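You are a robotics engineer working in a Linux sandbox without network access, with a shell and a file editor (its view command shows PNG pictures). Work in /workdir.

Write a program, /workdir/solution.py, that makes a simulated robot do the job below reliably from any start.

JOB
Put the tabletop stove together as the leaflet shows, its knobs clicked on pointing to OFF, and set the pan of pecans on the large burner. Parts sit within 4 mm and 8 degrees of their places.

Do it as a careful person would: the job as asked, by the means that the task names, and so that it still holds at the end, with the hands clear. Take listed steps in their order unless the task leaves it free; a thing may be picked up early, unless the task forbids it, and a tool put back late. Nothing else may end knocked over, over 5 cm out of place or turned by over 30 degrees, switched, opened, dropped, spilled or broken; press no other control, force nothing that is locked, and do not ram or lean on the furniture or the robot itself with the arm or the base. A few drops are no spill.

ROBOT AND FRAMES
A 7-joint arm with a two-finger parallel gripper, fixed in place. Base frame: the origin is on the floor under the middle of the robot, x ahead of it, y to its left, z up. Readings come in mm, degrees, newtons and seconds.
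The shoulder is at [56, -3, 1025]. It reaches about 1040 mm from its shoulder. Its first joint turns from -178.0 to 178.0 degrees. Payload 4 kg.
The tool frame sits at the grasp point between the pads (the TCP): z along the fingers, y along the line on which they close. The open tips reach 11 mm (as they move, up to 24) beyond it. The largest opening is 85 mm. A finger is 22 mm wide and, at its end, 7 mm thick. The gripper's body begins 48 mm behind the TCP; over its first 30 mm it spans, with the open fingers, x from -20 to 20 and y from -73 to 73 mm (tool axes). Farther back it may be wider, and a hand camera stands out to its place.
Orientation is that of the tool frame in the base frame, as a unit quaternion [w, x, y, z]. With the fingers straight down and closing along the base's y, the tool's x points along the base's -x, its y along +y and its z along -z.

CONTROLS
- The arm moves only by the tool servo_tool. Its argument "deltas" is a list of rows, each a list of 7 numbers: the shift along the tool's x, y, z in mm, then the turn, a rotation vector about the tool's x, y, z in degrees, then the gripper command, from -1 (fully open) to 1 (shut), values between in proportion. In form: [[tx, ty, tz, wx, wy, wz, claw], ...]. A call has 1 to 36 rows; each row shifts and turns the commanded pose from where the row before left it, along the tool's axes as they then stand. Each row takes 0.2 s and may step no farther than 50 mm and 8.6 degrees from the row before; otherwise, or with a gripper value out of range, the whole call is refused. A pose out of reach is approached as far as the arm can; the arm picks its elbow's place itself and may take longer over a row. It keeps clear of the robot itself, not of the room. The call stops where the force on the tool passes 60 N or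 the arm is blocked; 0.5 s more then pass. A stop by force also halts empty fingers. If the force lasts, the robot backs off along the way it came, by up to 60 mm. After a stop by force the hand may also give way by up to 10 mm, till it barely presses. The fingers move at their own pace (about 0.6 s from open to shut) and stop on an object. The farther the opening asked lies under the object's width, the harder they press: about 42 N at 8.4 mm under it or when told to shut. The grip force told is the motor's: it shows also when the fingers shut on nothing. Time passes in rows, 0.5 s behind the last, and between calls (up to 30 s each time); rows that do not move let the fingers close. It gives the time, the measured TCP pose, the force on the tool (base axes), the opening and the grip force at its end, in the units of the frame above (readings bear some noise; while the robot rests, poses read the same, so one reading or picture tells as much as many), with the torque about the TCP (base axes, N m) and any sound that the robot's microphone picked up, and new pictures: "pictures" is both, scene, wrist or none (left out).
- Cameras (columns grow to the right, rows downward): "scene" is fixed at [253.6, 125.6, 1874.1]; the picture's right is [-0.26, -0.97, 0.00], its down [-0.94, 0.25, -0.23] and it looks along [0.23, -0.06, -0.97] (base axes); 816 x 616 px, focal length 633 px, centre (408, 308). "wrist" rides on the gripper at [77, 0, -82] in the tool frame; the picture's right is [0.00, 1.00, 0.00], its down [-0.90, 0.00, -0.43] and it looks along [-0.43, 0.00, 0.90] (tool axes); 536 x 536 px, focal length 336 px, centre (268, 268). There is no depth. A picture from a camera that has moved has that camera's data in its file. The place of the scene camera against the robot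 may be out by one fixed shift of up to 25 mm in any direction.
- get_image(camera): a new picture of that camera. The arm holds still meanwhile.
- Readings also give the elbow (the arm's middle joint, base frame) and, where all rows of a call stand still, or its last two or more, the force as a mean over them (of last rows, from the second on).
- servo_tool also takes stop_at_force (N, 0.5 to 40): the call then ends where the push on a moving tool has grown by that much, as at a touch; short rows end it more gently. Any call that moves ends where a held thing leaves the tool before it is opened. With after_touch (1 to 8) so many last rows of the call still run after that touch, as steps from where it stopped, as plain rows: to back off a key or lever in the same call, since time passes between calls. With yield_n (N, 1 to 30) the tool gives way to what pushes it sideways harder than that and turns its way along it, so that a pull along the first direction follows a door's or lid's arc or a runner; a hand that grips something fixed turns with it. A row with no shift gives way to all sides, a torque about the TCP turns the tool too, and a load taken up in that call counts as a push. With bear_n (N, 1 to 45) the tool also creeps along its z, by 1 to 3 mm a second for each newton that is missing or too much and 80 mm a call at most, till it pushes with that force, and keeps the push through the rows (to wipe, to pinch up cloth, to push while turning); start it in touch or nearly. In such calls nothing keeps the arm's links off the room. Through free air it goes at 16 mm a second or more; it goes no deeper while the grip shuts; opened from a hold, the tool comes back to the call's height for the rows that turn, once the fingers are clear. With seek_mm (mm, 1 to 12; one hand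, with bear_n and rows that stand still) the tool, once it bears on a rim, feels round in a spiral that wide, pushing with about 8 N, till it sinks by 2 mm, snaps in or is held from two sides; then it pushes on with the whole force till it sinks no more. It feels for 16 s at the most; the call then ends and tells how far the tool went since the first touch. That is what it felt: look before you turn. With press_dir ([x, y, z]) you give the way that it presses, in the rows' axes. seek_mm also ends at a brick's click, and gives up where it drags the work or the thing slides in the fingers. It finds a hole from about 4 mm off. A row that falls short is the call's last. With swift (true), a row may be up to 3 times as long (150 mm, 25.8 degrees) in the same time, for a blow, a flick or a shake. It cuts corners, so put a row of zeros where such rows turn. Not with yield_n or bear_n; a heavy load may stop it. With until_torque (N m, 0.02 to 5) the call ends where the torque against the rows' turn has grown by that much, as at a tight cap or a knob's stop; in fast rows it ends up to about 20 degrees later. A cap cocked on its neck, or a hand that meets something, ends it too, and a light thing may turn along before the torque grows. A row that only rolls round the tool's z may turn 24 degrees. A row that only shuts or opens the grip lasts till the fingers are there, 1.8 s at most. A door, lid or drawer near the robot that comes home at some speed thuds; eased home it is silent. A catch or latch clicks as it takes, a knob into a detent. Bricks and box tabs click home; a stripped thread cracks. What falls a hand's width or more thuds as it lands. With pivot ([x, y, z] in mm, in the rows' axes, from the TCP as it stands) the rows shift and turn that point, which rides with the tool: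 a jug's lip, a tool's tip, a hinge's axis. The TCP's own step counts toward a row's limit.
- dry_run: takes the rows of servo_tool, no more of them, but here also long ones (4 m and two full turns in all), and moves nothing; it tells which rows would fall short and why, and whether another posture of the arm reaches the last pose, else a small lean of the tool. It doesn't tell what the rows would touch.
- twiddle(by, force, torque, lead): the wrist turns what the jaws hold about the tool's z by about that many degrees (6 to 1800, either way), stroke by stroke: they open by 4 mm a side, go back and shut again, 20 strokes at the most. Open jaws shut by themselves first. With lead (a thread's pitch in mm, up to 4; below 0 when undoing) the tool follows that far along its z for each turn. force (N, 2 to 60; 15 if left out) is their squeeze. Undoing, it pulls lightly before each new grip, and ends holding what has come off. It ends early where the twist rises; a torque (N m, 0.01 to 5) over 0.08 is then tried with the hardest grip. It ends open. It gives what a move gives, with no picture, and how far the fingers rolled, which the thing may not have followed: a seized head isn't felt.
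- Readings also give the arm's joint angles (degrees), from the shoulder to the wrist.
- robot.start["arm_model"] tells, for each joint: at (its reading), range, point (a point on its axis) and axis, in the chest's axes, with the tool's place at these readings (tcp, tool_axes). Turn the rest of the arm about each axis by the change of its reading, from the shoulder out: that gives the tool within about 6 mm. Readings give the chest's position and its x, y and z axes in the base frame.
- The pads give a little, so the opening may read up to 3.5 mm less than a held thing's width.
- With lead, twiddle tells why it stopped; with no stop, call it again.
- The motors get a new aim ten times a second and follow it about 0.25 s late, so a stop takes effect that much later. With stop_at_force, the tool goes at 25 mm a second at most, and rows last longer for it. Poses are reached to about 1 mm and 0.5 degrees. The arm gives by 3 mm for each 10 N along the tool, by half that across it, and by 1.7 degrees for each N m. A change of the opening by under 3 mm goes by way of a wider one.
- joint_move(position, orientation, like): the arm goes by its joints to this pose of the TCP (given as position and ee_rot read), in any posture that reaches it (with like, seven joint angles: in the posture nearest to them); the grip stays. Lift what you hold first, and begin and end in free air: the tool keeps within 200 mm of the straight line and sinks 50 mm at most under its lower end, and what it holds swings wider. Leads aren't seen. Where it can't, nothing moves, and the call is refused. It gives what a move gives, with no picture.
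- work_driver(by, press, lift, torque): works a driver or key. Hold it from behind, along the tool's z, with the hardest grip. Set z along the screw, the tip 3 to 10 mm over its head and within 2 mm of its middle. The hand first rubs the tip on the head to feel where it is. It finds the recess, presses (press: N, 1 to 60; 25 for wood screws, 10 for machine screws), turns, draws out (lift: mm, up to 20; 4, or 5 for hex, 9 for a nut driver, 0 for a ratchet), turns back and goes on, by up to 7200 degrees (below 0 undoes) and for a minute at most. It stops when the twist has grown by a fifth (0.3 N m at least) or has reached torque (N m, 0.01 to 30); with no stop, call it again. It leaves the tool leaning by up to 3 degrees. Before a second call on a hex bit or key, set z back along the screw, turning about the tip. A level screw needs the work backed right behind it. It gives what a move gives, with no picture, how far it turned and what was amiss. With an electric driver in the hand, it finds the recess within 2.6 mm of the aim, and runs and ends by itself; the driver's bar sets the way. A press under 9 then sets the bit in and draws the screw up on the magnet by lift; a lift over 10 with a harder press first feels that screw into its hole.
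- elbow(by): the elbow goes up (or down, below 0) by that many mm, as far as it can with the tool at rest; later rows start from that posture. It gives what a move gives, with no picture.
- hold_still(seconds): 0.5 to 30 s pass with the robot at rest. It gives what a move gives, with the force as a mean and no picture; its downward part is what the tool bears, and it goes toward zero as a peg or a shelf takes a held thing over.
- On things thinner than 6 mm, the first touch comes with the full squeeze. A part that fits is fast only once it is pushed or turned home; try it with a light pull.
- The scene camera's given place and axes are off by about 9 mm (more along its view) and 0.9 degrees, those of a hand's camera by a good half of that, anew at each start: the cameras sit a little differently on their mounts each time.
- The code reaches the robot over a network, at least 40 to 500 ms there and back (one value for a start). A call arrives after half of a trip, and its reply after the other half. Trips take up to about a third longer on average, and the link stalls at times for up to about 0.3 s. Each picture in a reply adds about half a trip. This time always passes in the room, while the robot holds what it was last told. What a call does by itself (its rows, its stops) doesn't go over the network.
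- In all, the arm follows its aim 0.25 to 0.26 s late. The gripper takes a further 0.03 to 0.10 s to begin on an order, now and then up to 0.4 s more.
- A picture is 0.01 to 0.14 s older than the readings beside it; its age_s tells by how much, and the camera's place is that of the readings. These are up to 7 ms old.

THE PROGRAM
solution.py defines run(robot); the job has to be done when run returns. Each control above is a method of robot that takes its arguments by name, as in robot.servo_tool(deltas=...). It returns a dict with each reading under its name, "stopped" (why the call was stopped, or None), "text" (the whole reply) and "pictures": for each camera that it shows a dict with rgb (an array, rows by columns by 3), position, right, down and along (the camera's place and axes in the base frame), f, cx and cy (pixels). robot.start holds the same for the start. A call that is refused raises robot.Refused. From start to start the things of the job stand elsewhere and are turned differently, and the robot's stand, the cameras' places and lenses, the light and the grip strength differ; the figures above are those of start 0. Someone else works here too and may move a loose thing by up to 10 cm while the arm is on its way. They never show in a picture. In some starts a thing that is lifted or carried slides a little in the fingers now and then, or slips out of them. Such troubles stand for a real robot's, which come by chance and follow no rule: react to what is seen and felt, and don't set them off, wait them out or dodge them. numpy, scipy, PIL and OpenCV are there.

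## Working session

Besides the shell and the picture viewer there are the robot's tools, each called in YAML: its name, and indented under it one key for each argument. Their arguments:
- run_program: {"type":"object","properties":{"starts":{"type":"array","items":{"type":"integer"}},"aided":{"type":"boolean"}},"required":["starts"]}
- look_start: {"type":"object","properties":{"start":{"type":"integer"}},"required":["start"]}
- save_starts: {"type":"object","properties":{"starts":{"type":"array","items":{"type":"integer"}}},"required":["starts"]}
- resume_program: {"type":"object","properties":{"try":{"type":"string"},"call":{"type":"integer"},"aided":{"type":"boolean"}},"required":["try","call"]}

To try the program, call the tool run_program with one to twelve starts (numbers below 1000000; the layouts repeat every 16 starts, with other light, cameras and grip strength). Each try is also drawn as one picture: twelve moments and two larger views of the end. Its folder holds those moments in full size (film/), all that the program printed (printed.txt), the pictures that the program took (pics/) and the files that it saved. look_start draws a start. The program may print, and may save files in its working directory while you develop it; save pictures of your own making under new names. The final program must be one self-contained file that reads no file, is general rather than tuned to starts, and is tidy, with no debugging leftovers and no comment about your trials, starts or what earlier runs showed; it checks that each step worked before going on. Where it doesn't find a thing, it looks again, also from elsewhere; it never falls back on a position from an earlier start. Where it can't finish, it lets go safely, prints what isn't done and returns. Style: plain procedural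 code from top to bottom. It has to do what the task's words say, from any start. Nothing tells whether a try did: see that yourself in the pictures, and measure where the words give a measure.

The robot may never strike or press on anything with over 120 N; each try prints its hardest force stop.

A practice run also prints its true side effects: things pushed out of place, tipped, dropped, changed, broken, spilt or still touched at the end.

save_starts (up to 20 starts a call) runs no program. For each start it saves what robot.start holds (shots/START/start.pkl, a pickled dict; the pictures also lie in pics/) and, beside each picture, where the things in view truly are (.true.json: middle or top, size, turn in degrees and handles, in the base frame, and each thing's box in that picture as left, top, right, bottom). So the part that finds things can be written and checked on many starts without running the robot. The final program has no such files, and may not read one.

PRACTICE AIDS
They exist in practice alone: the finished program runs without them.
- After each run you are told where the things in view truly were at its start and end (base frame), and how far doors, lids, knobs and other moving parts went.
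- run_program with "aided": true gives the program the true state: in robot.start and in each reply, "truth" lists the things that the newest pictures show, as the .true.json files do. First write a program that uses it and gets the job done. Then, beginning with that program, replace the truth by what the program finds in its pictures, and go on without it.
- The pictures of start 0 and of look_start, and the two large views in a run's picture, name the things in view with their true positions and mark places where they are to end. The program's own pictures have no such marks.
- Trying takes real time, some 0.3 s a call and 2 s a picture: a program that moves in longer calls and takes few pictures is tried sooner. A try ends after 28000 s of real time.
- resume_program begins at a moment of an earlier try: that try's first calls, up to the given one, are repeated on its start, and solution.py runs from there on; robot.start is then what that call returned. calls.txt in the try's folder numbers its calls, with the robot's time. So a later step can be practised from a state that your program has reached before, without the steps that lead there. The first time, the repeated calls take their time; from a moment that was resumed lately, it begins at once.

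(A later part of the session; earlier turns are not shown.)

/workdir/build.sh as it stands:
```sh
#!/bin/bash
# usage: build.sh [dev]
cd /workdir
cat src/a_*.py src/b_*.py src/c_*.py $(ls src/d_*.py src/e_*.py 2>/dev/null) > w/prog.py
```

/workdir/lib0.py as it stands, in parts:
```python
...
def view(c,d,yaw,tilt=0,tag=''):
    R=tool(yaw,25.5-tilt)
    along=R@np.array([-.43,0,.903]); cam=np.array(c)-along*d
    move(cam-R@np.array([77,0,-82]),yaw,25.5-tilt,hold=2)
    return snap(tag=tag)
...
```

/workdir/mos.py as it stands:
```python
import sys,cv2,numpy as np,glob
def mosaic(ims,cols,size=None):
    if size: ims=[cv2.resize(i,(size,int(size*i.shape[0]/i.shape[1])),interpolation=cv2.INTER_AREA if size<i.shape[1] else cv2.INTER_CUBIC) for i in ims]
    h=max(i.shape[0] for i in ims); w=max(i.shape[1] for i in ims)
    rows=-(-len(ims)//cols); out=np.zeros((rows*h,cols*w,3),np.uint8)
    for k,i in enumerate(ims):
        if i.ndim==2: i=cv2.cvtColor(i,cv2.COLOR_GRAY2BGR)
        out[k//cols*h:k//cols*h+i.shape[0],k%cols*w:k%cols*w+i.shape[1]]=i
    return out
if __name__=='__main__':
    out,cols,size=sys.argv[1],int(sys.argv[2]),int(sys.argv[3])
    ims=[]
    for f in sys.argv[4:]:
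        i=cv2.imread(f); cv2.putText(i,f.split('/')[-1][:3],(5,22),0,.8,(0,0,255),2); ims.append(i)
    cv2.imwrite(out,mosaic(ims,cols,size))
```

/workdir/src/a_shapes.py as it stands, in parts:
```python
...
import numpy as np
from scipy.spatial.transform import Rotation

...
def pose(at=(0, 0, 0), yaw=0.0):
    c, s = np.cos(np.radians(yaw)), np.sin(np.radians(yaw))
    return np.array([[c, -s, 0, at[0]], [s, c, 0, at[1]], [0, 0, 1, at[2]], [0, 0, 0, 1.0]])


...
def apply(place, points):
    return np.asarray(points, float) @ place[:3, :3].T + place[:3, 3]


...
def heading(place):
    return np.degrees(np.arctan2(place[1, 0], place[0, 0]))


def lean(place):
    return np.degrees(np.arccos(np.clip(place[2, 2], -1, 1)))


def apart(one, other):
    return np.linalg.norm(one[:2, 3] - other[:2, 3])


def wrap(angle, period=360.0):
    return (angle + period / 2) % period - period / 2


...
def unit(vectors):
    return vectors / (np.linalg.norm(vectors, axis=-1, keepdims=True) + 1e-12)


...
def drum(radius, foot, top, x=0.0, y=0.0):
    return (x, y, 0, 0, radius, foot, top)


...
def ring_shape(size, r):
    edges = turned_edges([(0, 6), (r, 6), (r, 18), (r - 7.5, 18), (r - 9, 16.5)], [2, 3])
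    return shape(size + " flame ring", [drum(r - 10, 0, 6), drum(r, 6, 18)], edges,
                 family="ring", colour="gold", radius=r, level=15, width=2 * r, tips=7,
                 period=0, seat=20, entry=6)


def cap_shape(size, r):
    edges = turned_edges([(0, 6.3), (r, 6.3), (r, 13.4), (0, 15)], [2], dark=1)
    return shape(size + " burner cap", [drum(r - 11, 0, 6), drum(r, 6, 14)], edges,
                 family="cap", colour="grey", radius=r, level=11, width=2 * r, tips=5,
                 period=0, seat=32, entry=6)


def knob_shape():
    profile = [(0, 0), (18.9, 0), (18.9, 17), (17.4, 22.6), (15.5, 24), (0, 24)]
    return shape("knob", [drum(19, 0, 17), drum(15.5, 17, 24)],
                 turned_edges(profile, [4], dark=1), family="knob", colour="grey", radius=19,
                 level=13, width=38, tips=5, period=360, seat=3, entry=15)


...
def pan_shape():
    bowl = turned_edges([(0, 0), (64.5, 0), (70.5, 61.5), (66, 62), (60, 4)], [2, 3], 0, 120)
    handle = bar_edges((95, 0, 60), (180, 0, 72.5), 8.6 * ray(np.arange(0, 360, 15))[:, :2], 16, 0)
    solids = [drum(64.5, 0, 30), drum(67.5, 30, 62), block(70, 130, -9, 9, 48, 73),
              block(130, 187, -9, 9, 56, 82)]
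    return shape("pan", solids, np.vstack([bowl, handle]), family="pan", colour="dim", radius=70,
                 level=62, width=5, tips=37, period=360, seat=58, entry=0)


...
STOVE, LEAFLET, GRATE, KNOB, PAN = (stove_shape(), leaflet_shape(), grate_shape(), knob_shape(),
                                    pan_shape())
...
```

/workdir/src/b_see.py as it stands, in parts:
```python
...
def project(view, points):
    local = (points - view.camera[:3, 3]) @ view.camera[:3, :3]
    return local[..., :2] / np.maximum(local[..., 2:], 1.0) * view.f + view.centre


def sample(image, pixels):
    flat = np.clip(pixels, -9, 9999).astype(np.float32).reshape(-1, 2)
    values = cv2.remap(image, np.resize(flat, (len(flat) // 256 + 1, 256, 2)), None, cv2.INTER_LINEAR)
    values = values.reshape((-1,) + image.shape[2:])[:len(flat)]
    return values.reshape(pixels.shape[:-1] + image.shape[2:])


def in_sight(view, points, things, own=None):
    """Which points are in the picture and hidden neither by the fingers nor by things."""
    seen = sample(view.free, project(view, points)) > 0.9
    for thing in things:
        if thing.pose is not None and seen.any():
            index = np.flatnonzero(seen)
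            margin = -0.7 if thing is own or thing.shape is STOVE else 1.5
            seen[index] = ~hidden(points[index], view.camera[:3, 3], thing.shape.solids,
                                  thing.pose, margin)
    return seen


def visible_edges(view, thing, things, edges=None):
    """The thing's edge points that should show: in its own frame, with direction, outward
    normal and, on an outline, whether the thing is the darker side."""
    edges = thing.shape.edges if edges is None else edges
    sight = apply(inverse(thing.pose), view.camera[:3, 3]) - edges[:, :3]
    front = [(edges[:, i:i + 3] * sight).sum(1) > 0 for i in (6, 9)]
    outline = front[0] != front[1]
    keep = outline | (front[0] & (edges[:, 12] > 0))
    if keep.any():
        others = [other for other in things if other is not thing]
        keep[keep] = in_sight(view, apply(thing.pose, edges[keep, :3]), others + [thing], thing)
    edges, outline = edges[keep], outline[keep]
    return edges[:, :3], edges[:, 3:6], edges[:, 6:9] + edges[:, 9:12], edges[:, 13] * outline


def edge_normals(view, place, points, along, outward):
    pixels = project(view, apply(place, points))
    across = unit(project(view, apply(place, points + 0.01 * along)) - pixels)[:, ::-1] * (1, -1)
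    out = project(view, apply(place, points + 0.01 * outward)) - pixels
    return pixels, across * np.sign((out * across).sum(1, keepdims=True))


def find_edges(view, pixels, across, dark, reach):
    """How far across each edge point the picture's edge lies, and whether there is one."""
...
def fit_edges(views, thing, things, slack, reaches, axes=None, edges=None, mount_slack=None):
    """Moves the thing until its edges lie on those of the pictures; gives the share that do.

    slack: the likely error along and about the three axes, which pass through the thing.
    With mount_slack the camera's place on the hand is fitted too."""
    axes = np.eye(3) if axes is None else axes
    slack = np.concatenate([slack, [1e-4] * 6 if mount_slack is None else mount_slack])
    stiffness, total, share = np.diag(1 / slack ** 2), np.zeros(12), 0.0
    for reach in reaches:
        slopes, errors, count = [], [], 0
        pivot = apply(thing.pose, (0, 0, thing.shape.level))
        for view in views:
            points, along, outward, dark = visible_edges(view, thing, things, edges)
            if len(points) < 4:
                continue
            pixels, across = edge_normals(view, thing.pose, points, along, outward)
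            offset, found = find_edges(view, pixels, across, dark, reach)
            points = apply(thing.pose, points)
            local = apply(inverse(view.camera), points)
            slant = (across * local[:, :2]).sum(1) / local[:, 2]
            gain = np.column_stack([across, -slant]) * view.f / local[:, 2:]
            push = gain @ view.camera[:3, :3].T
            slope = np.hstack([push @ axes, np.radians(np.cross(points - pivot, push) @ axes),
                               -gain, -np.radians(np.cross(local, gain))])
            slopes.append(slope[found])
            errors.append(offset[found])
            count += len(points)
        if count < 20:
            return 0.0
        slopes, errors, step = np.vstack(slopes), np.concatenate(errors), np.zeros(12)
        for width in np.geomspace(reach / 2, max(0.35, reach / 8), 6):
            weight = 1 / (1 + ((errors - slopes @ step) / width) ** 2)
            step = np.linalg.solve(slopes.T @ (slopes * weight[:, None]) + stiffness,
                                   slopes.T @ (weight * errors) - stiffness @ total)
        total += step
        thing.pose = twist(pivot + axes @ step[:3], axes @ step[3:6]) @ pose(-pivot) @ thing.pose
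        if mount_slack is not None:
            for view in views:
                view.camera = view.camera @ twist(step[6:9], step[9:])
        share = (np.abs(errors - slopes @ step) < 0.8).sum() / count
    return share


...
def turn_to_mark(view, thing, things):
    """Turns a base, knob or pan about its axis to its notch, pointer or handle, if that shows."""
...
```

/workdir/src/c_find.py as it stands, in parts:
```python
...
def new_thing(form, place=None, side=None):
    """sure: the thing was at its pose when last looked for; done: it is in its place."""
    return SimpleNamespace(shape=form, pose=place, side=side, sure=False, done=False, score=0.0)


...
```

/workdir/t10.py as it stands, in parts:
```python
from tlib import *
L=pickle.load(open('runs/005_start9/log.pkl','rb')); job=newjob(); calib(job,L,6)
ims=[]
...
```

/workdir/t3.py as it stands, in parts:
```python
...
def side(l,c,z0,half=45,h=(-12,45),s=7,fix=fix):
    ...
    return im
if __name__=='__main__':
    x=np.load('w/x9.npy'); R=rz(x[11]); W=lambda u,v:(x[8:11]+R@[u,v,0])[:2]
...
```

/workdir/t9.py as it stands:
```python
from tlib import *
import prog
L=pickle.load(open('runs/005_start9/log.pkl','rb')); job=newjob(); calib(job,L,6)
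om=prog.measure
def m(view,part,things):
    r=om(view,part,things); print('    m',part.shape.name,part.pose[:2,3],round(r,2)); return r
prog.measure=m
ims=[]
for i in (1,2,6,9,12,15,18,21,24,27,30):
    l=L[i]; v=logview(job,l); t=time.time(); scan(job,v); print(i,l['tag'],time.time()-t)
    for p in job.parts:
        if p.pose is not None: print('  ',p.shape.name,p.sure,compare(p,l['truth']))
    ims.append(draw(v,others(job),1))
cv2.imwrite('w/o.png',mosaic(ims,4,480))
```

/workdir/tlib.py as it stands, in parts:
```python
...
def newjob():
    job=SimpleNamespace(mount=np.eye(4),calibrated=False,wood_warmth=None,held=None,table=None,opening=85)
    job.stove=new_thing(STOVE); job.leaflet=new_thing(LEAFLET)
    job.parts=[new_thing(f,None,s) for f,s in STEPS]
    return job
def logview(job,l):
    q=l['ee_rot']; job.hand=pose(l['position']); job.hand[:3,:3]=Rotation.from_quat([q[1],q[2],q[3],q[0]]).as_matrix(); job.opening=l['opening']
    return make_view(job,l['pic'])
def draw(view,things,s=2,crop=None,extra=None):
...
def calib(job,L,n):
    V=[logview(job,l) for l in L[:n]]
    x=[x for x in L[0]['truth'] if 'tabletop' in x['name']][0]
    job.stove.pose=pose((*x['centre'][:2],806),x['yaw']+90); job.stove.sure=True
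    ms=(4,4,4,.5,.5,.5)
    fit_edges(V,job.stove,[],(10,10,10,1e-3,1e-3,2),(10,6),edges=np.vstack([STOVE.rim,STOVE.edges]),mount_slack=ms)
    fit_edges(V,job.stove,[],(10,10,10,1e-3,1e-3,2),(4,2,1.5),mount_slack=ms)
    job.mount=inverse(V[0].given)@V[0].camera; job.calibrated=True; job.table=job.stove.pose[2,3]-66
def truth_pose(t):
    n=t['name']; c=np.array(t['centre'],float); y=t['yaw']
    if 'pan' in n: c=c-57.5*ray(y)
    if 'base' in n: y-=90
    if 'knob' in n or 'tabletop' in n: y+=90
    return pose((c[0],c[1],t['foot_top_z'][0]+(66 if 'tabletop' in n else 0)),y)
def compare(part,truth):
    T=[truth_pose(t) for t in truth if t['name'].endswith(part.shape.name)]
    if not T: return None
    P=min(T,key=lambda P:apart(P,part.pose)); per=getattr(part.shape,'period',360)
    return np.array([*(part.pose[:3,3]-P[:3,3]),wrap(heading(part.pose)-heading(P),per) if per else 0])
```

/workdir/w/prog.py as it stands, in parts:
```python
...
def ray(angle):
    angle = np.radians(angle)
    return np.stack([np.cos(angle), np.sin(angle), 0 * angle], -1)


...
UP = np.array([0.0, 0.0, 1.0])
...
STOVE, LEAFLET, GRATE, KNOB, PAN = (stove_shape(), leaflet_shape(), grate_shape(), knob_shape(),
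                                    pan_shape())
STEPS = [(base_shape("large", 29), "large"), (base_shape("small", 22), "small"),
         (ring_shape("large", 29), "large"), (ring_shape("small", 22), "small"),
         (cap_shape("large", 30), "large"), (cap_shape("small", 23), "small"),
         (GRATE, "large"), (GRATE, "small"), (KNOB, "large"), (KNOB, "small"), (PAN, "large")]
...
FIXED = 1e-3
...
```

View /workdir/w/o.png

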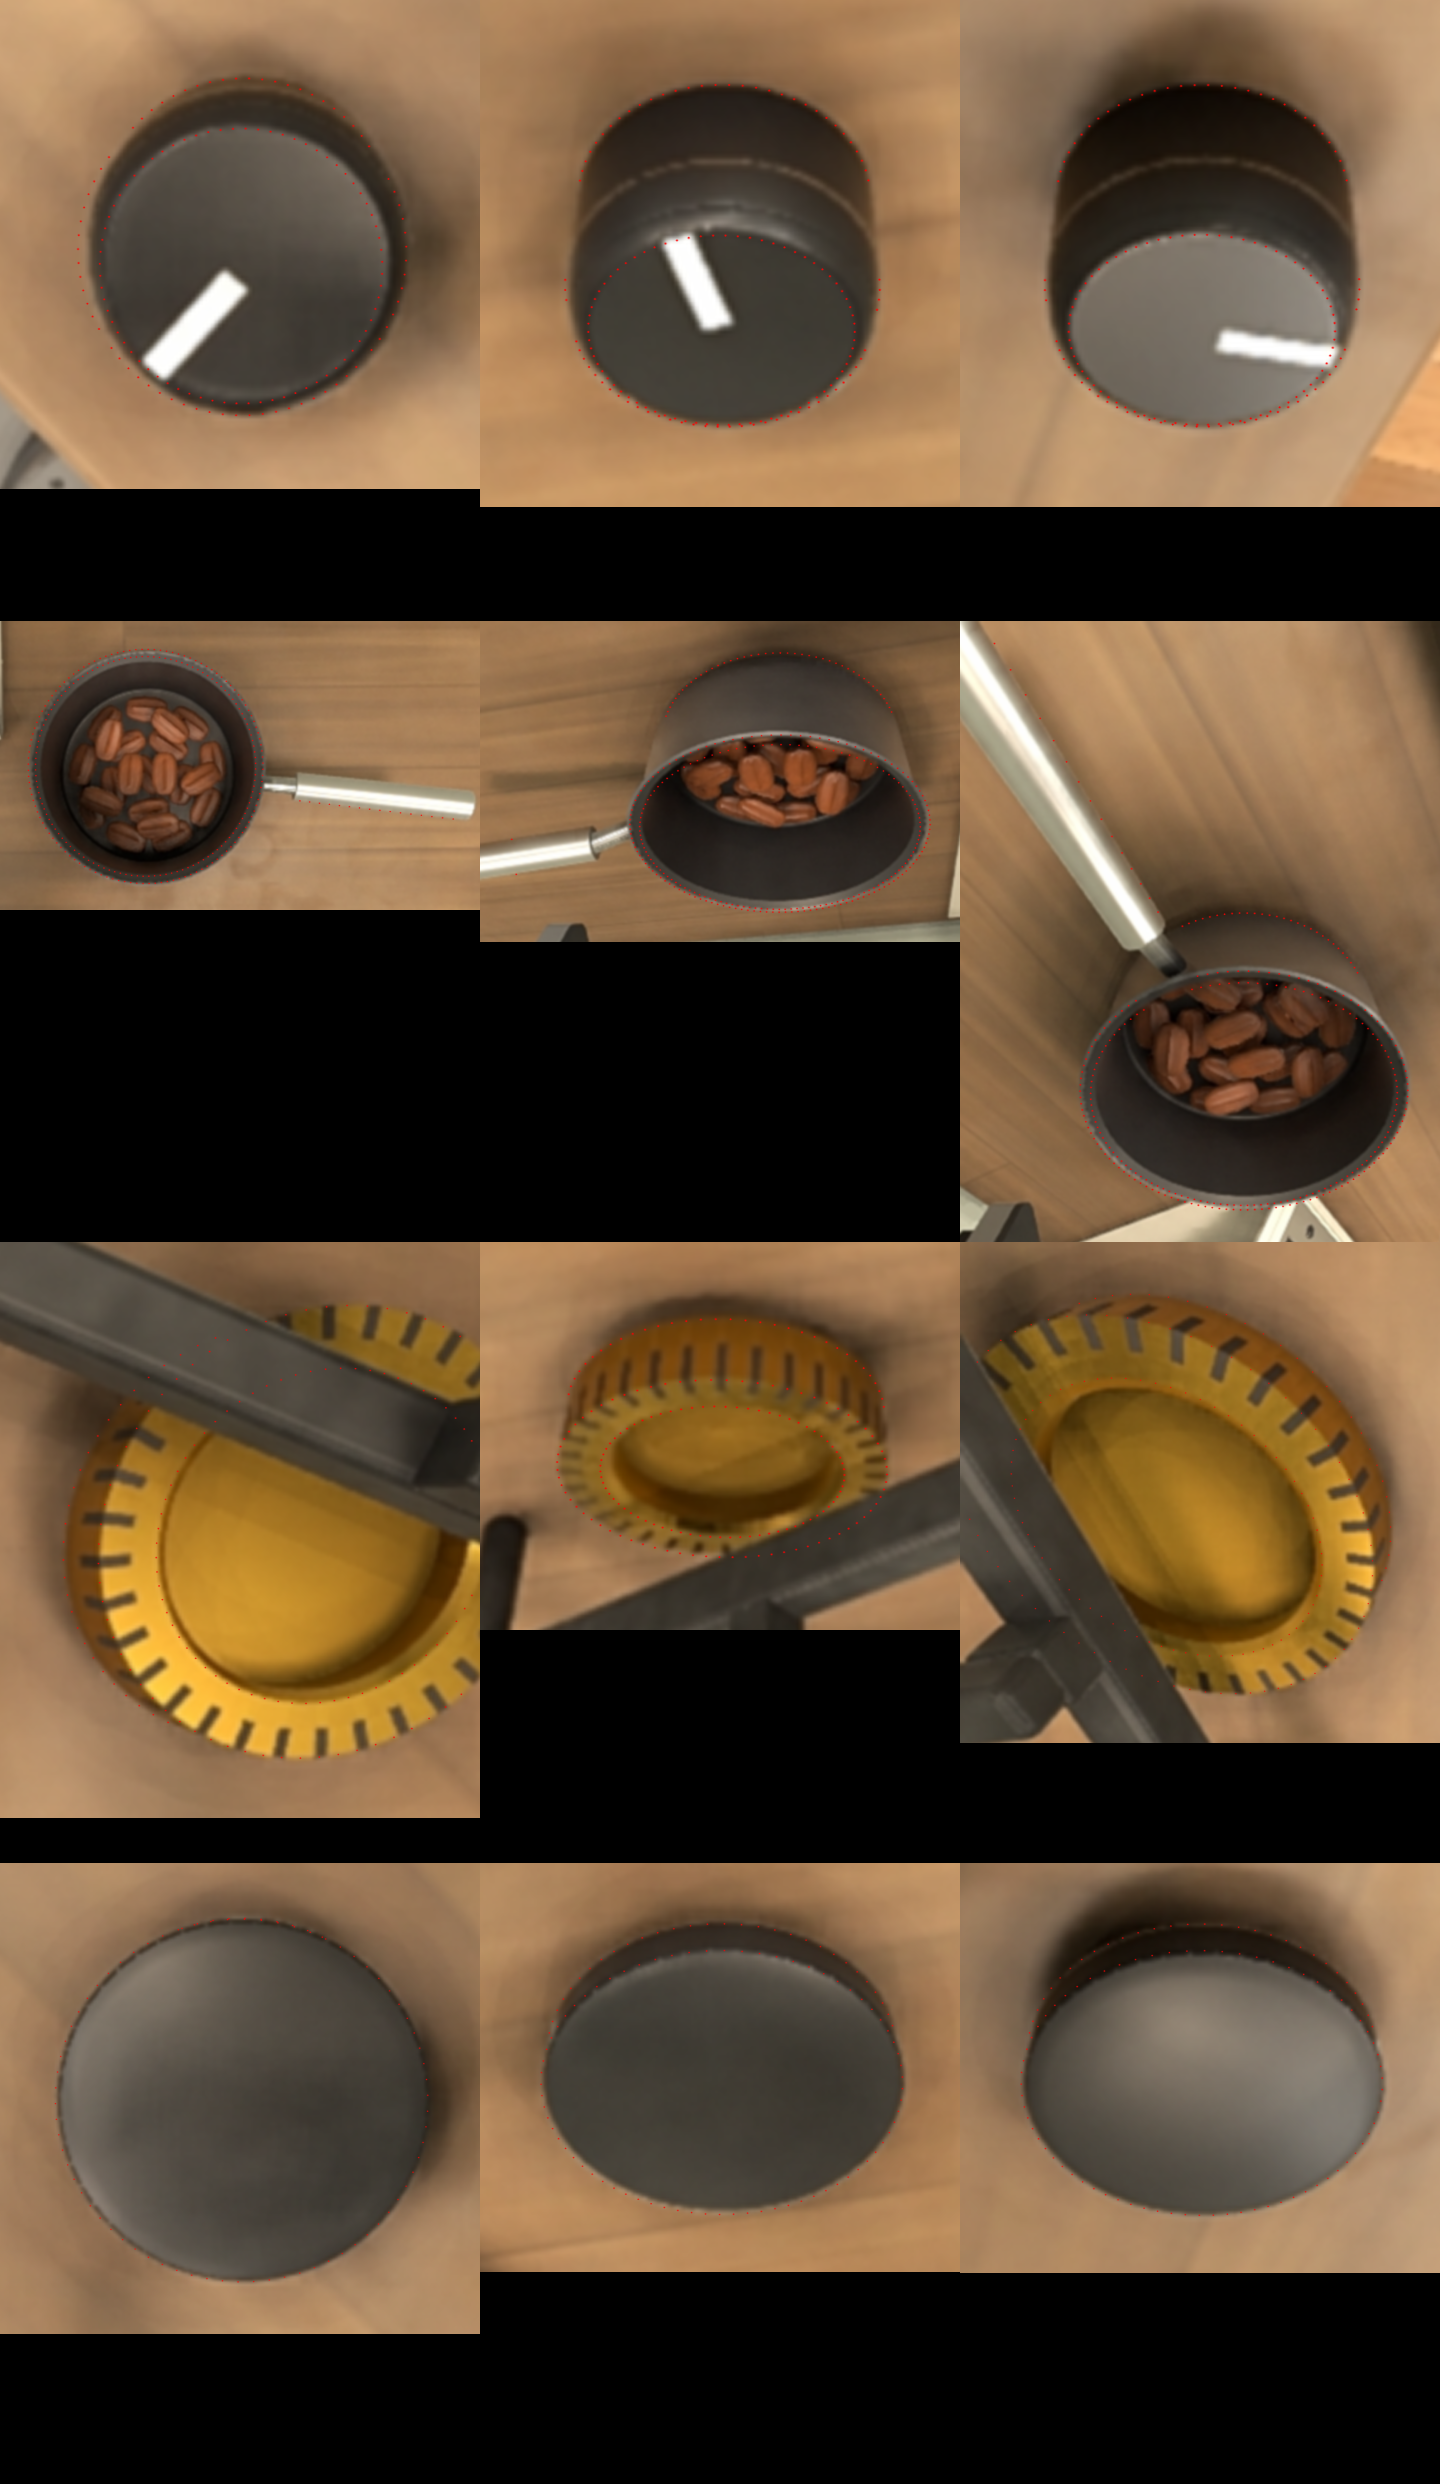

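```bash
cd /workdir && cat > t11.py <<'E'
from tlib import *
def refine(form,sets,n=72,iters=4):
    E=form.edges; ng=len(E)//n
    for it in range(iters):
        A={g:[] for g in range(ng)}
        for V,p,things in sets:
            sh=fit_edges(V,p,things,(5,5,FIXED,FIXED,FIXED,2 if form is PAN else FIXED),(3,2,1.5))
            for v in V:
                for g in range(ng):
                    pts,al,out,dark=visible_edges(v,p,things,E[g*n:(g+1)*n])
                    if len(pts)<3: continue
                    px,ac=edge_normals(v,p.pose,pts,al,out); off,f=find_edges(v,px,ac,dark,2.5)
                    rad=unit(pts*(1,1,0))
                    J=[((project(v,apply(p.pose,pts+.01*d))-px)*ac).sum(1)/.01 for d in(rad,UP)]
                    A[g].append(np.column_stack(J+[off])[f])
        for g in range(ng):
            e=E[g*n:(g+1)*n]
            if not A[g]: continue
            a=np.vstack(A[g]); x=np.zeros(2)
            for k in range(8):
                w=1/(1+((a[:,2]-a[:,:2]@x)/.5)**2); x=np.linalg.solve(a[:,:2].T@(a[:,:2]*w[:,None])+np.eye(2)*8,a[:,:2].T@(w*a[:,2]))
            if it==iters-1: print(form.name,g,'r,z',np.array([np.hypot(*e[0,:2]),e[0,2]])+x,'n',len(a),'mad',np.median(abs(a[:,2]-a[:,:2]@x)).round(2))
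            e[:,:3]+=unit(e[:,:3]*(1,1,0))*x[0]+UP*x[1]
    print('share',sh)
if __name__=='__main__':
    L=pickle.load(open('runs/005_start9/log.pkl','rb')); job=newjob(); calib(job,L,6); job.table=740.2
    for form,idx in ((KNOB,(15,16,17)),(PAN,(30,31,32)),(STEPS[0][0],(6,7,8)),(STEPS[1][0],(18,19,20)),(STEPS[2][0],(9,10,11)),(STEPS[3][0],(21,22,23)),(STEPS[4][0],(12,13,14)),(STEPS[5][0],(24,25,26))):
        V=[logview(job,L[i]) for i in idx]
        T=[truth_pose(t) for t in L[idx[0]]['truth'] if t['name'].endswith(form.name)]
        P=min(T,key=lambda P:apart(P,V[0].camera)); P[2,3]=job.table
        refine(form,[(V,new_thing(form,P),[job.stove])],120 if form is PAN else 72)
E
python3 t11.py
```

```text
knob 0 r,z [18.9  -0.03] n 85 mad 0.22
knob 1 r,z [18.73 17.02] n 33 mad 0.61
knob 2 r,z [17.09 22.78] n 79 mad 0.25
knob 3 r,z [15.9 24.1] n 184 mad 0.39
share 0.6527777777777778
pan 0 r,z [64.37  0.57] n 57 mad 0.83
pan 1 r,z [69.7  61.05] n 322 mad 0.55
pan 2 r,z [66.73 63.03] n 247 mad 1.11
pan 4 r,z [139.21  74.61] n 26 mad 0.17
share 0.39950980392156865
large burner base 0 r,z [41.02 10.94] n 171 mad 0.36
large burner base 1 r,z [28.97 25.96] n 204 mad 0.31
large burner base 2 r,z [21.46 25.9 ] n 202 mad 0.32
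share 0.7597402597402597
small burner base 0 r,z [34.07 10.91] n 174 mad 0.29
small burner base 1 r,z [22.   25.92] n 195 mad 0.28
small burner base 2 r,z [14.43 25.99] n 194 mad 0.3
share 0.8398058252427184
large flame ring 0 r,z [28.75  5.45] n 77 mad 0.2
large flame ring 1 r,z [28.98 17.78] n 149 mad 0.4
large flame ring 2 r,z [21.37 18.2 ] n 158 mad 0.45
share 0.6149068322981367
small flame ring 0 r,z [21.67  5.28] n 76 mad 0.33
small flame ring 1 r,z [22.06 17.72] n 198 mad 0.39
small flame ring 2 r,z [14.46 17.76] n 169 mad 0.31
share 0.7553398058252427
large burner cap 0 r,z [29.93  6.51] n 68 mad 0.24
large burner cap 1 r,z [29.66 13.44] n 195 mad 0.41
share 0.6818181818181818
small burner cap 0 r,z [22.94  6.38] n 75 mad 0.32
small burner cap 1 r,z [22.8 13.3] n 201 mad 0.55
share 0.6224489795918368
```

```bash
cd /workdir && cat > t12.py <<'E'
from tlib import *
L=pickle.load(open('runs/005_start9/log.pkl','rb')); job=newjob(); calib(job,L,6); job.table=740.2
ims=[]
for i in (30,31,32):
    v=logview(job,L[i]); P=[truth_pose(t) for t in L[i]['truth'] if 'pan' in t['name']][0]; P[2,3]=740.2; P[0,3]+=.35;P[1,3]+=.1
    r=np.arange(60,76,.1); a=np.arange(0,360,.6)
    pts=r[:,None,None]*ray(a)[None]+62*UP
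    im=sample(L[i]['pic']['rgb'].astype(np.float32),project(v,apply(P,pts)))
    im=np.clip(im*1.6,0,255).astype(np.uint8)[...,::-1].copy(); im=cv2.resize(im,None,fx=2,fy=2)
    for k in range(60,76,2): cv2.putText(im,str(k),(0,(k-60)*20+5),0,.4,(0,255,0)); im[(k-60)*20,::8]=(0,255,0)
    ims.append(im)
cv2.imwrite('w/o.png',np.vstack(ims))
E
python3 t12.py
```

```text
(no output)
```

View /workdir/w/o.png

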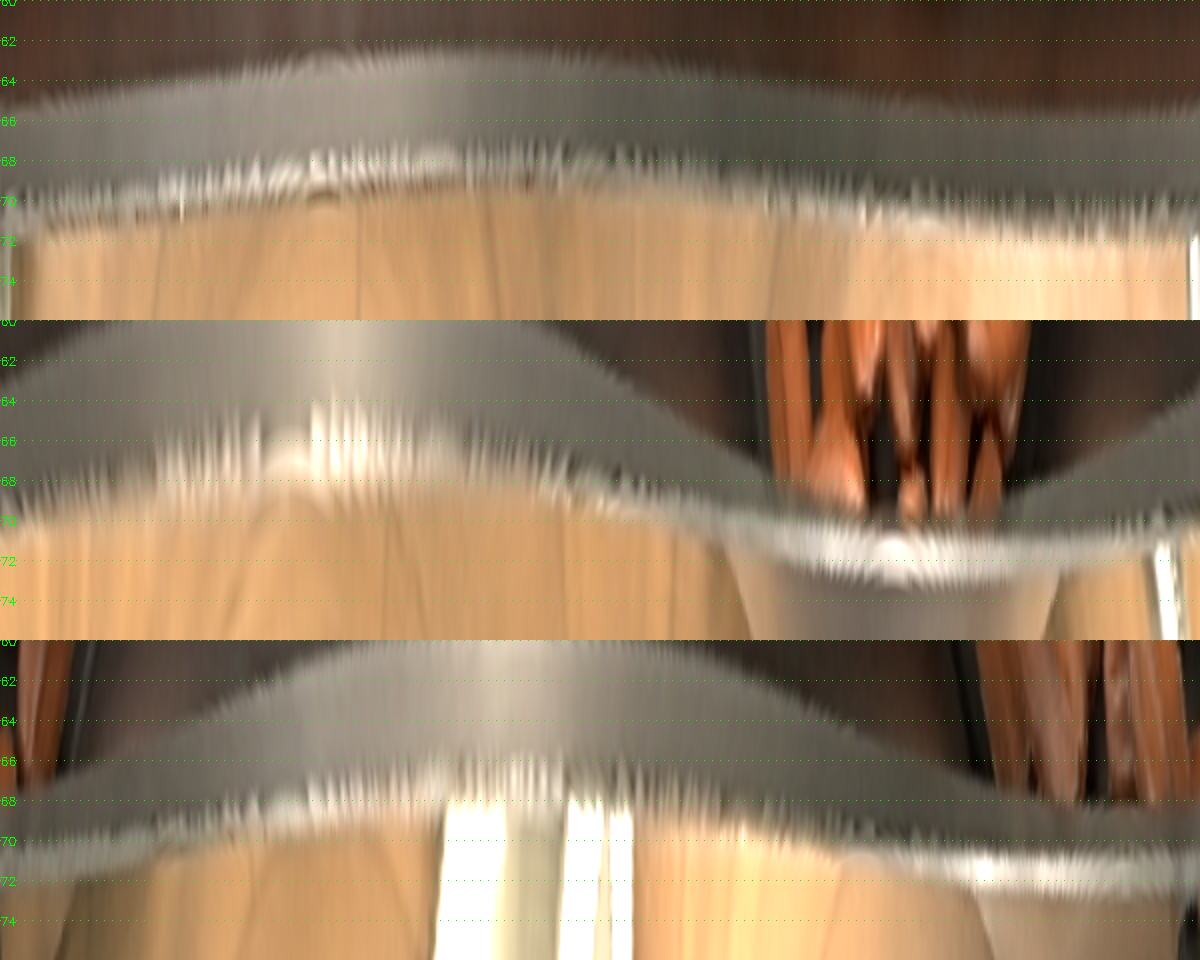

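```bash
cd /workdir && python3 - <<'E'
s=open('src/a_shapes.py').read()
s=s.replace("[(0, 0), (64.5, 0), (70.5, 61.5), (66, 62), (60, 4)]","[(0, 0), (64.4, 0), (70.4, 60), (64.2, 56.5), (59, 4)]")
s=s.replace("drum(67.5, 30, 62)","drum(68, 30, 60)").replace("level=62","level=60")
s=s.replace("[(0, 0), (18.9, 0), (18.9, 17), (17.4, 22.6), (15.5, 24), (0, 24)]","[(0, 0), (18.9, 0), (18.8, 17), (17.1, 22.8), (15.9, 24), (0, 24)]")
s=s.replace("[(0, 6), (r, 6), (r, 18), (r - 7.5, 18), (r - 9, 16.5)]","[(0, 5.5), (r - 0.2, 5.5), (r, 17.8), (r - 7.5, 18), (r - 9, 16.5)]")
s=s.replace("[(0, 6.3), (r, 6.3), (r, 13.4), (0, 15)]","[(0, 6.4), (r, 6.4), (r - 0.3, 13.4), (0, 15)]")
open('src/a_shapes.py','w').write(s)
s=open('src/b_see.py').read()
s=s.replace("margin = -0.7 if thing is own or thing.shape is STOVE else 1.5","margin = 1.5 if thing is not own and thing.shape is not STOVE else \\\n                -5 if thing.shape is PAN else -0.7")
s=s.replace("slopes, errors, count = [], [], 0","slopes, errors, limits, count = [], [], [], 0")
s=s.replace("            count += len(points)\n","            limits.append(np.maximum(0.7, 0.45 * view.f / local[found, 2]))\n            count += len(points)\n")
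s=s.replace("< 0.8).sum() / count","< np.concatenate(limits)).sum() / count")
open('src/b_see.py','w').write(s)
E
./build.sh; python3 t11.py 2>&1 | grep -E "pan|share|knob"; python3 t9.py | awk '$1=="m"{ if ($NF>0.38) print; next} /^[0-9]/{print}'
```

```text
knob 0 r,z [18.9  -0.04] n 83 mad 0.21
knob 1 r,z [18.73 16.99] n 39 mad 0.96
knob 2 r,z [17.14 22.61] n 55 mad 0.28
knob 3 r,z [15.91 24.1 ] n 186 mad 0.42
share 0.696078431372549
pan 0 r,z [64.09  0.71] n 58 mad 0.73
pan 1 r,z [69.37 61.3 ] n 326 mad 0.34
pan 2 r,z [64.88 57.87] n 329 mad 0.15
pan 3 r,z [95.36 59.9 ] n 42 mad 0.19
pan 4 r,z [139.15  74.72] n 29 mad 0.1
pan 5 r,z [96.13 53.78] n 16 mad 0.34
share 0.7237880496054115
share 0.788961038961039
share 0.8398058252427184
share 0.6273291925465838
share 0.7651663405088063
share 0.7331081081081081
share 0.7105263157894737
    m small burner cap [ 615.97 -410.27] 0.39
1 stove 3.7729549407958984
    m knob [738.49 230.29] 0.41
2 stove 3.1148672103881836
    m large burner base [434.22 217.06] 0.95
    m small flame ring [458.25 348.54] 0.39
    m large burner cap [371.48 319.77] 0.51
6 large burner base 0.9957575798034668
    m large flame ring [537.22 319.24] 0.76
    m large burner cap [367.64 322.43] 0.74
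9 large flame ring 1.1245217323303223
    m large burner cap [368.24 322.64] 0.69
12 large burner cap 0.776442289352417
    m knob [286.15 253.74] 0.59
15 stove knob 1.1599152088165283
    m small burner base [ 447.06 -366.08] 0.89
    m small flame ring [ 451.85 -489.68] 0.92
18 small burner base 1.362576961517334
    m small flame ring [ 452.21 -489.6 ] 0.81
21 small flame ring 1.4355230331420898
    m small burner cap [ 288.54 -427.85] 0.76
    m knob [ 284.53 -551.57] 0.86
24 small burner cap 1.9571566581726074
    m large flame ring [536.89 319.52] 0.63
    m grate [612.26 352.33] 0.88
    m grate [558.54 490.41] 0.42
27 grate 3.129359722137451
    m pan [710.81 -92.94] 0.58
30 pan 4.019575595855713
```

```bash
cd /workdir && python3 - <<'E'
s=open('src/a_shapes.py').read()
s=s.replace("[(0, 0), (64.4, 0), (70.4, 60), (64.2, 56.5), (59, 4)], [2, 3], 0, 120)","[(0, 0), (64.4, 0), (70.2, 60), (69.4, 61.2), (64.9, 57.9), (59, 4)],\n                        [3, 4], 0, 120)")
s=s.replace("(r - 0.3, 13.4)","(r, 13.4)")
open('src/a_shapes.py','w').write(s)
s=open('src/b_see.py').read()
s=s.replace('''    edges, outline = edges[keep], outline[keep]
''','''    pixels = project(view, apply(thing.pose, edges[:, :3]))
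    if (keep & outline).any():
        keep &= outline | (cKDTree(pixels[keep & outline]).query(pixels)[0] > 3)
    edges, outline = edges[keep], outline[keep]
''')
s=s.replace('''normal and, on an outline, whether the thing is the darker side."""''','''normal and, on an outline, whether the thing is the darker side. A crease that runs close
    by an outline is left out."""''')
open('src/b_see.py','w').write(s)
s=open('src/a_shapes.py').read()
s=s.replace("from scipy.spatial.transform","from scipy.spatial import cKDTree\nfrom scipy.spatial.transform")
open('src/a_shapes.py','w').write(s)
E
./build.sh; python3 t11.py 2>&1 | grep -E "pan|share|knob"; python3 t9.py | awk '$1=="m"{ if ($NF>0.38) print; next} /^[0-9]/{print}'
```

```text
knob 0 r,z [18.9  -0.04] n 84 mad 0.2
knob 1 r,z [18.72 16.97] n 36 mad 0.83
knob 2 r,z [17.14 22.59] n 54 mad 0.3
knob 3 r,z [15.93 24.11] n 182 mad 0.42
share 0.6816816816816816
pan 0 r,z [64.1   0.66] n 64 mad 0.84
pan 1 r,z [69.64 60.42] n 158 mad 0.41
pan 2 r,z [69.35 61.36] n 327 mad 0.33
pan 3 r,z [64.86 57.93] n 335 mad 0.15
pan 4 r,z [95.36 59.92] n 41 mad 0.17
pan 5 r,z [139.17  74.69] n 27 mad 0.07
pan 6 r,z [96.12 53.79] n 16 mad 0.34
share 0.754041570438799
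share 0.788961038961039
share 0.8501628664495114
share 0.6471816283924844
share 0.7784552845528455
share 0.7481481481481481
share 0.7153284671532847
    m small burner cap [ 615.53 -409.76] 0.45
1 stove 3.313377857208252
2 stove 2.7875235080718994
    m large burner base [434.22 217.06] 0.95
    m small flame ring [458.25 348.54] 0.39
    m large burner cap [371.21 319.86] 0.49
6 large burner base 0.9885959625244141
    m large flame ring [537.22 319.24] 0.76
    m large burner cap [367.53 322.41] 0.9
9 large flame ring 1.0674922466278076
    m large burner cap [368.4  322.43] 0.92
12 large burner cap 0.763427734375
    m knob [286.16 253.73] 0.67
15 stove knob 1.2083427906036377
    m small burner base [ 447.06 -366.08] 0.89
    m small flame ring [ 451.85 -489.68] 0.92
18 small burner base 1.1098058223724365
    m small flame ring [ 452.19 -489.57] 0.84
21 small flame ring 1.0685856342315674
    m small burner cap [ 288.48 -427.91] 0.94
    m knob [ 284.53 -551.57] 0.86
24 small burner cap 1.3997459411621094
    m large flame ring [536.86 319.57] 0.59
    m grate [612.26 352.33] 0.88
    m grate [558.54 490.41] 0.42
27 grate 3.090456008911133
    m pan [710.69 -92.05] 0.77
30 pan 3.436913251876831
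```

```bash
cd /workdir && cat > t13.py <<'E'
from tlib import *
L=pickle.load(open('runs/006_start5/log.pkl','rb')); job=newjob(); calib(job,L,4)
ims=[]
for k,(form,side) in enumerate(STEPS):
  for j in (0,1,3):
    l=L[4+4*k+j]; v=logview(job,l)
    T=[(truth_pose(t),t) for t in l['truth'] if t['name'].endswith(form.name)]
    if not T: continue
    P,t=min(T,key=lambda P:apart(P[0],job.hand)); 
    p=new_thing(form,pose((1,-1,1))@P)
    things=[job.stove]
    sh=fit_edges([v],p,things,(3,3,3,3,3,3 if form in(GRATE,PAN) else FIXED),(5,3,2,1.5),axes=p.pose[:3,:3])
    mk=None
    if form.period==360: q=new_thing(form,p.pose); mk=turn_to_mark(v,q,things), round(wrap(heading(q.pose)-heading(P)),1)
    print(l['tag'],round(sh,2),compare(p,l['truth']),'lean',lean(p.pose).round(1),t['tilt'],mk,len(visible_edges(v,p,things)[0]))
    if j==1: ims.append(draw(v,[p,job.stove],1))
cv2.imwrite('w/o.png',mosaic(ims,4,480))
E
python3 t13.py
```

```text
large burner base lift 0.87 [ 0.72 -0.42 -0.08  0.  ] lean 0.6 1 (False, np.float64(0.0)) 158
large burner base hover 0.91 [ 0.46 -0.83 -0.2  -0.  ] lean 0.6 1 (True, np.float64(-154.2)) 158
large burner base done 0.85 [ 0.54 -1.28 -0.71 -0.  ] lean 0.1 0 (False, np.float64(-0.0)) 215
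small burner base lift 0.93 [ 0.37 -1.16  0.52  0.  ] lean 0.6 1 (False, np.float64(0.0)) 155
small burner base hover 0.85 [ 0.27 -1.21  0.05 -0.  ] lean 0.8 1 (False, np.float64(-0.0)) 155
small burner base done 0.88 [ 0.09 -0.75 -0.54 -0.  ] lean 0.1 0 (False, np.float64(-0.0)) 215
large flame ring lift 0.89 [ 0.78 -0.88 -0.41  0.  ] lean 0.6 1 None 145
large flame ring hover 0.82 [ 0.67 -0.58 -0.27  0.  ] lean 0.0 0 None 146
large flame ring done 0.8 [ 0.74 -1.32 -0.29  0.  ] lean 0.3 0 None 167
small flame ring lift 0.87 [ 0.04 -0.57  0.11  0.  ] lean 0.8 1 None 146
small flame ring hover 0.84 [-0.26 -0.41  0.2   0.  ] lean 0.3 0 None 147
small flame ring done 0.69 [ 1.18 -0.72 -0.13  0.  ] lean 0.6 0 None 170
large burner cap lift 0.81 [ 1.24 -1.24  0.32  0.  ] lean 1.4 0 None 75
large burner cap hover 0.79 [ 1.   -0.51  0.28  0.  ] lean 1.7 0 None 75
large burner cap done 0.87 [ 0.55 -0.99 -0.41  0.  ] lean 1.4 0 None 90
small burner cap lift 0.88 [ 1.01 -0.76  0.31  0.  ] lean 1.7 0 None 68
small burner cap hover 0.81 [ 0.77 -0.99  0.56  0.  ] lean 1.8 1 None 67
small burner cap done 0.96 [-0.02 -0.96 -0.98  0.  ] lean 1.2 0 None 89
grate lift 0.91 [ 0.85 -1.6   1.12 -0.2 ] lean 0.8 1 None 117
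grate hover 0.86 [ 0.37 -0.57  0.43 -0.09] lean 0.5 0 None 119
grate done 0.76 [ 0.42 -0.64 -0.54 -0.56] lean 0.1 0 None 205
grate lift 0.86 [ 0.44 -1.74 -0.37 -0.05] lean 0.0 0 None 182
grate hover 0.9 [ 1.32 -0.15  0.63 -0.66] lean 0.7 0 None 87
grate done 0.82 [ 1.11  0.08  0.3  -0.74] lean 0.9 0 None 73
knob lift 0.89 [ 0.86 -0.48  0.65  0.  ] lean 1.0 1 (True, np.float64(0.2)) 80
knob hover 0.55 [ 0.56 -1.72  0.23  0.01] lean 1.4 2 (True, np.float64(0.2)) 82
knob done 0.76 [ 0.81 -0.57  0.39 -0.  ] lean 0.4 0 (True, np.float64(0.5)) 112
knob lift 0.92 [ 0.68 -0.2  -0.7   0.  ] lean 0.8 0 (True, np.float64(-1.9)) 83
knob hover 0.85 [ 0.61 -0.47  0.25 -0.  ] lean 0.4 0 (True, np.float64(0.4)) 87
knob done 0.82 [ 0.78 -0.85  0.08 -0.  ] lean 0.7 0 (True, np.float64(0.2)) 112
pan lift 0.11 [ 1.85 -1.4   0.87  0.01] lean 1.2 9 (False, np.float64(0.0)) 134
pan hover 0.07 [ 0.97  0.68  1.31 -0.03] lean 1.8 8 (True, np.float64(127.7)) 129
pan done 0.65 [ 1.07 -1.2   0.25  0.  ] lean 0.4 0 (True, np.float64(129.0)) 154
```

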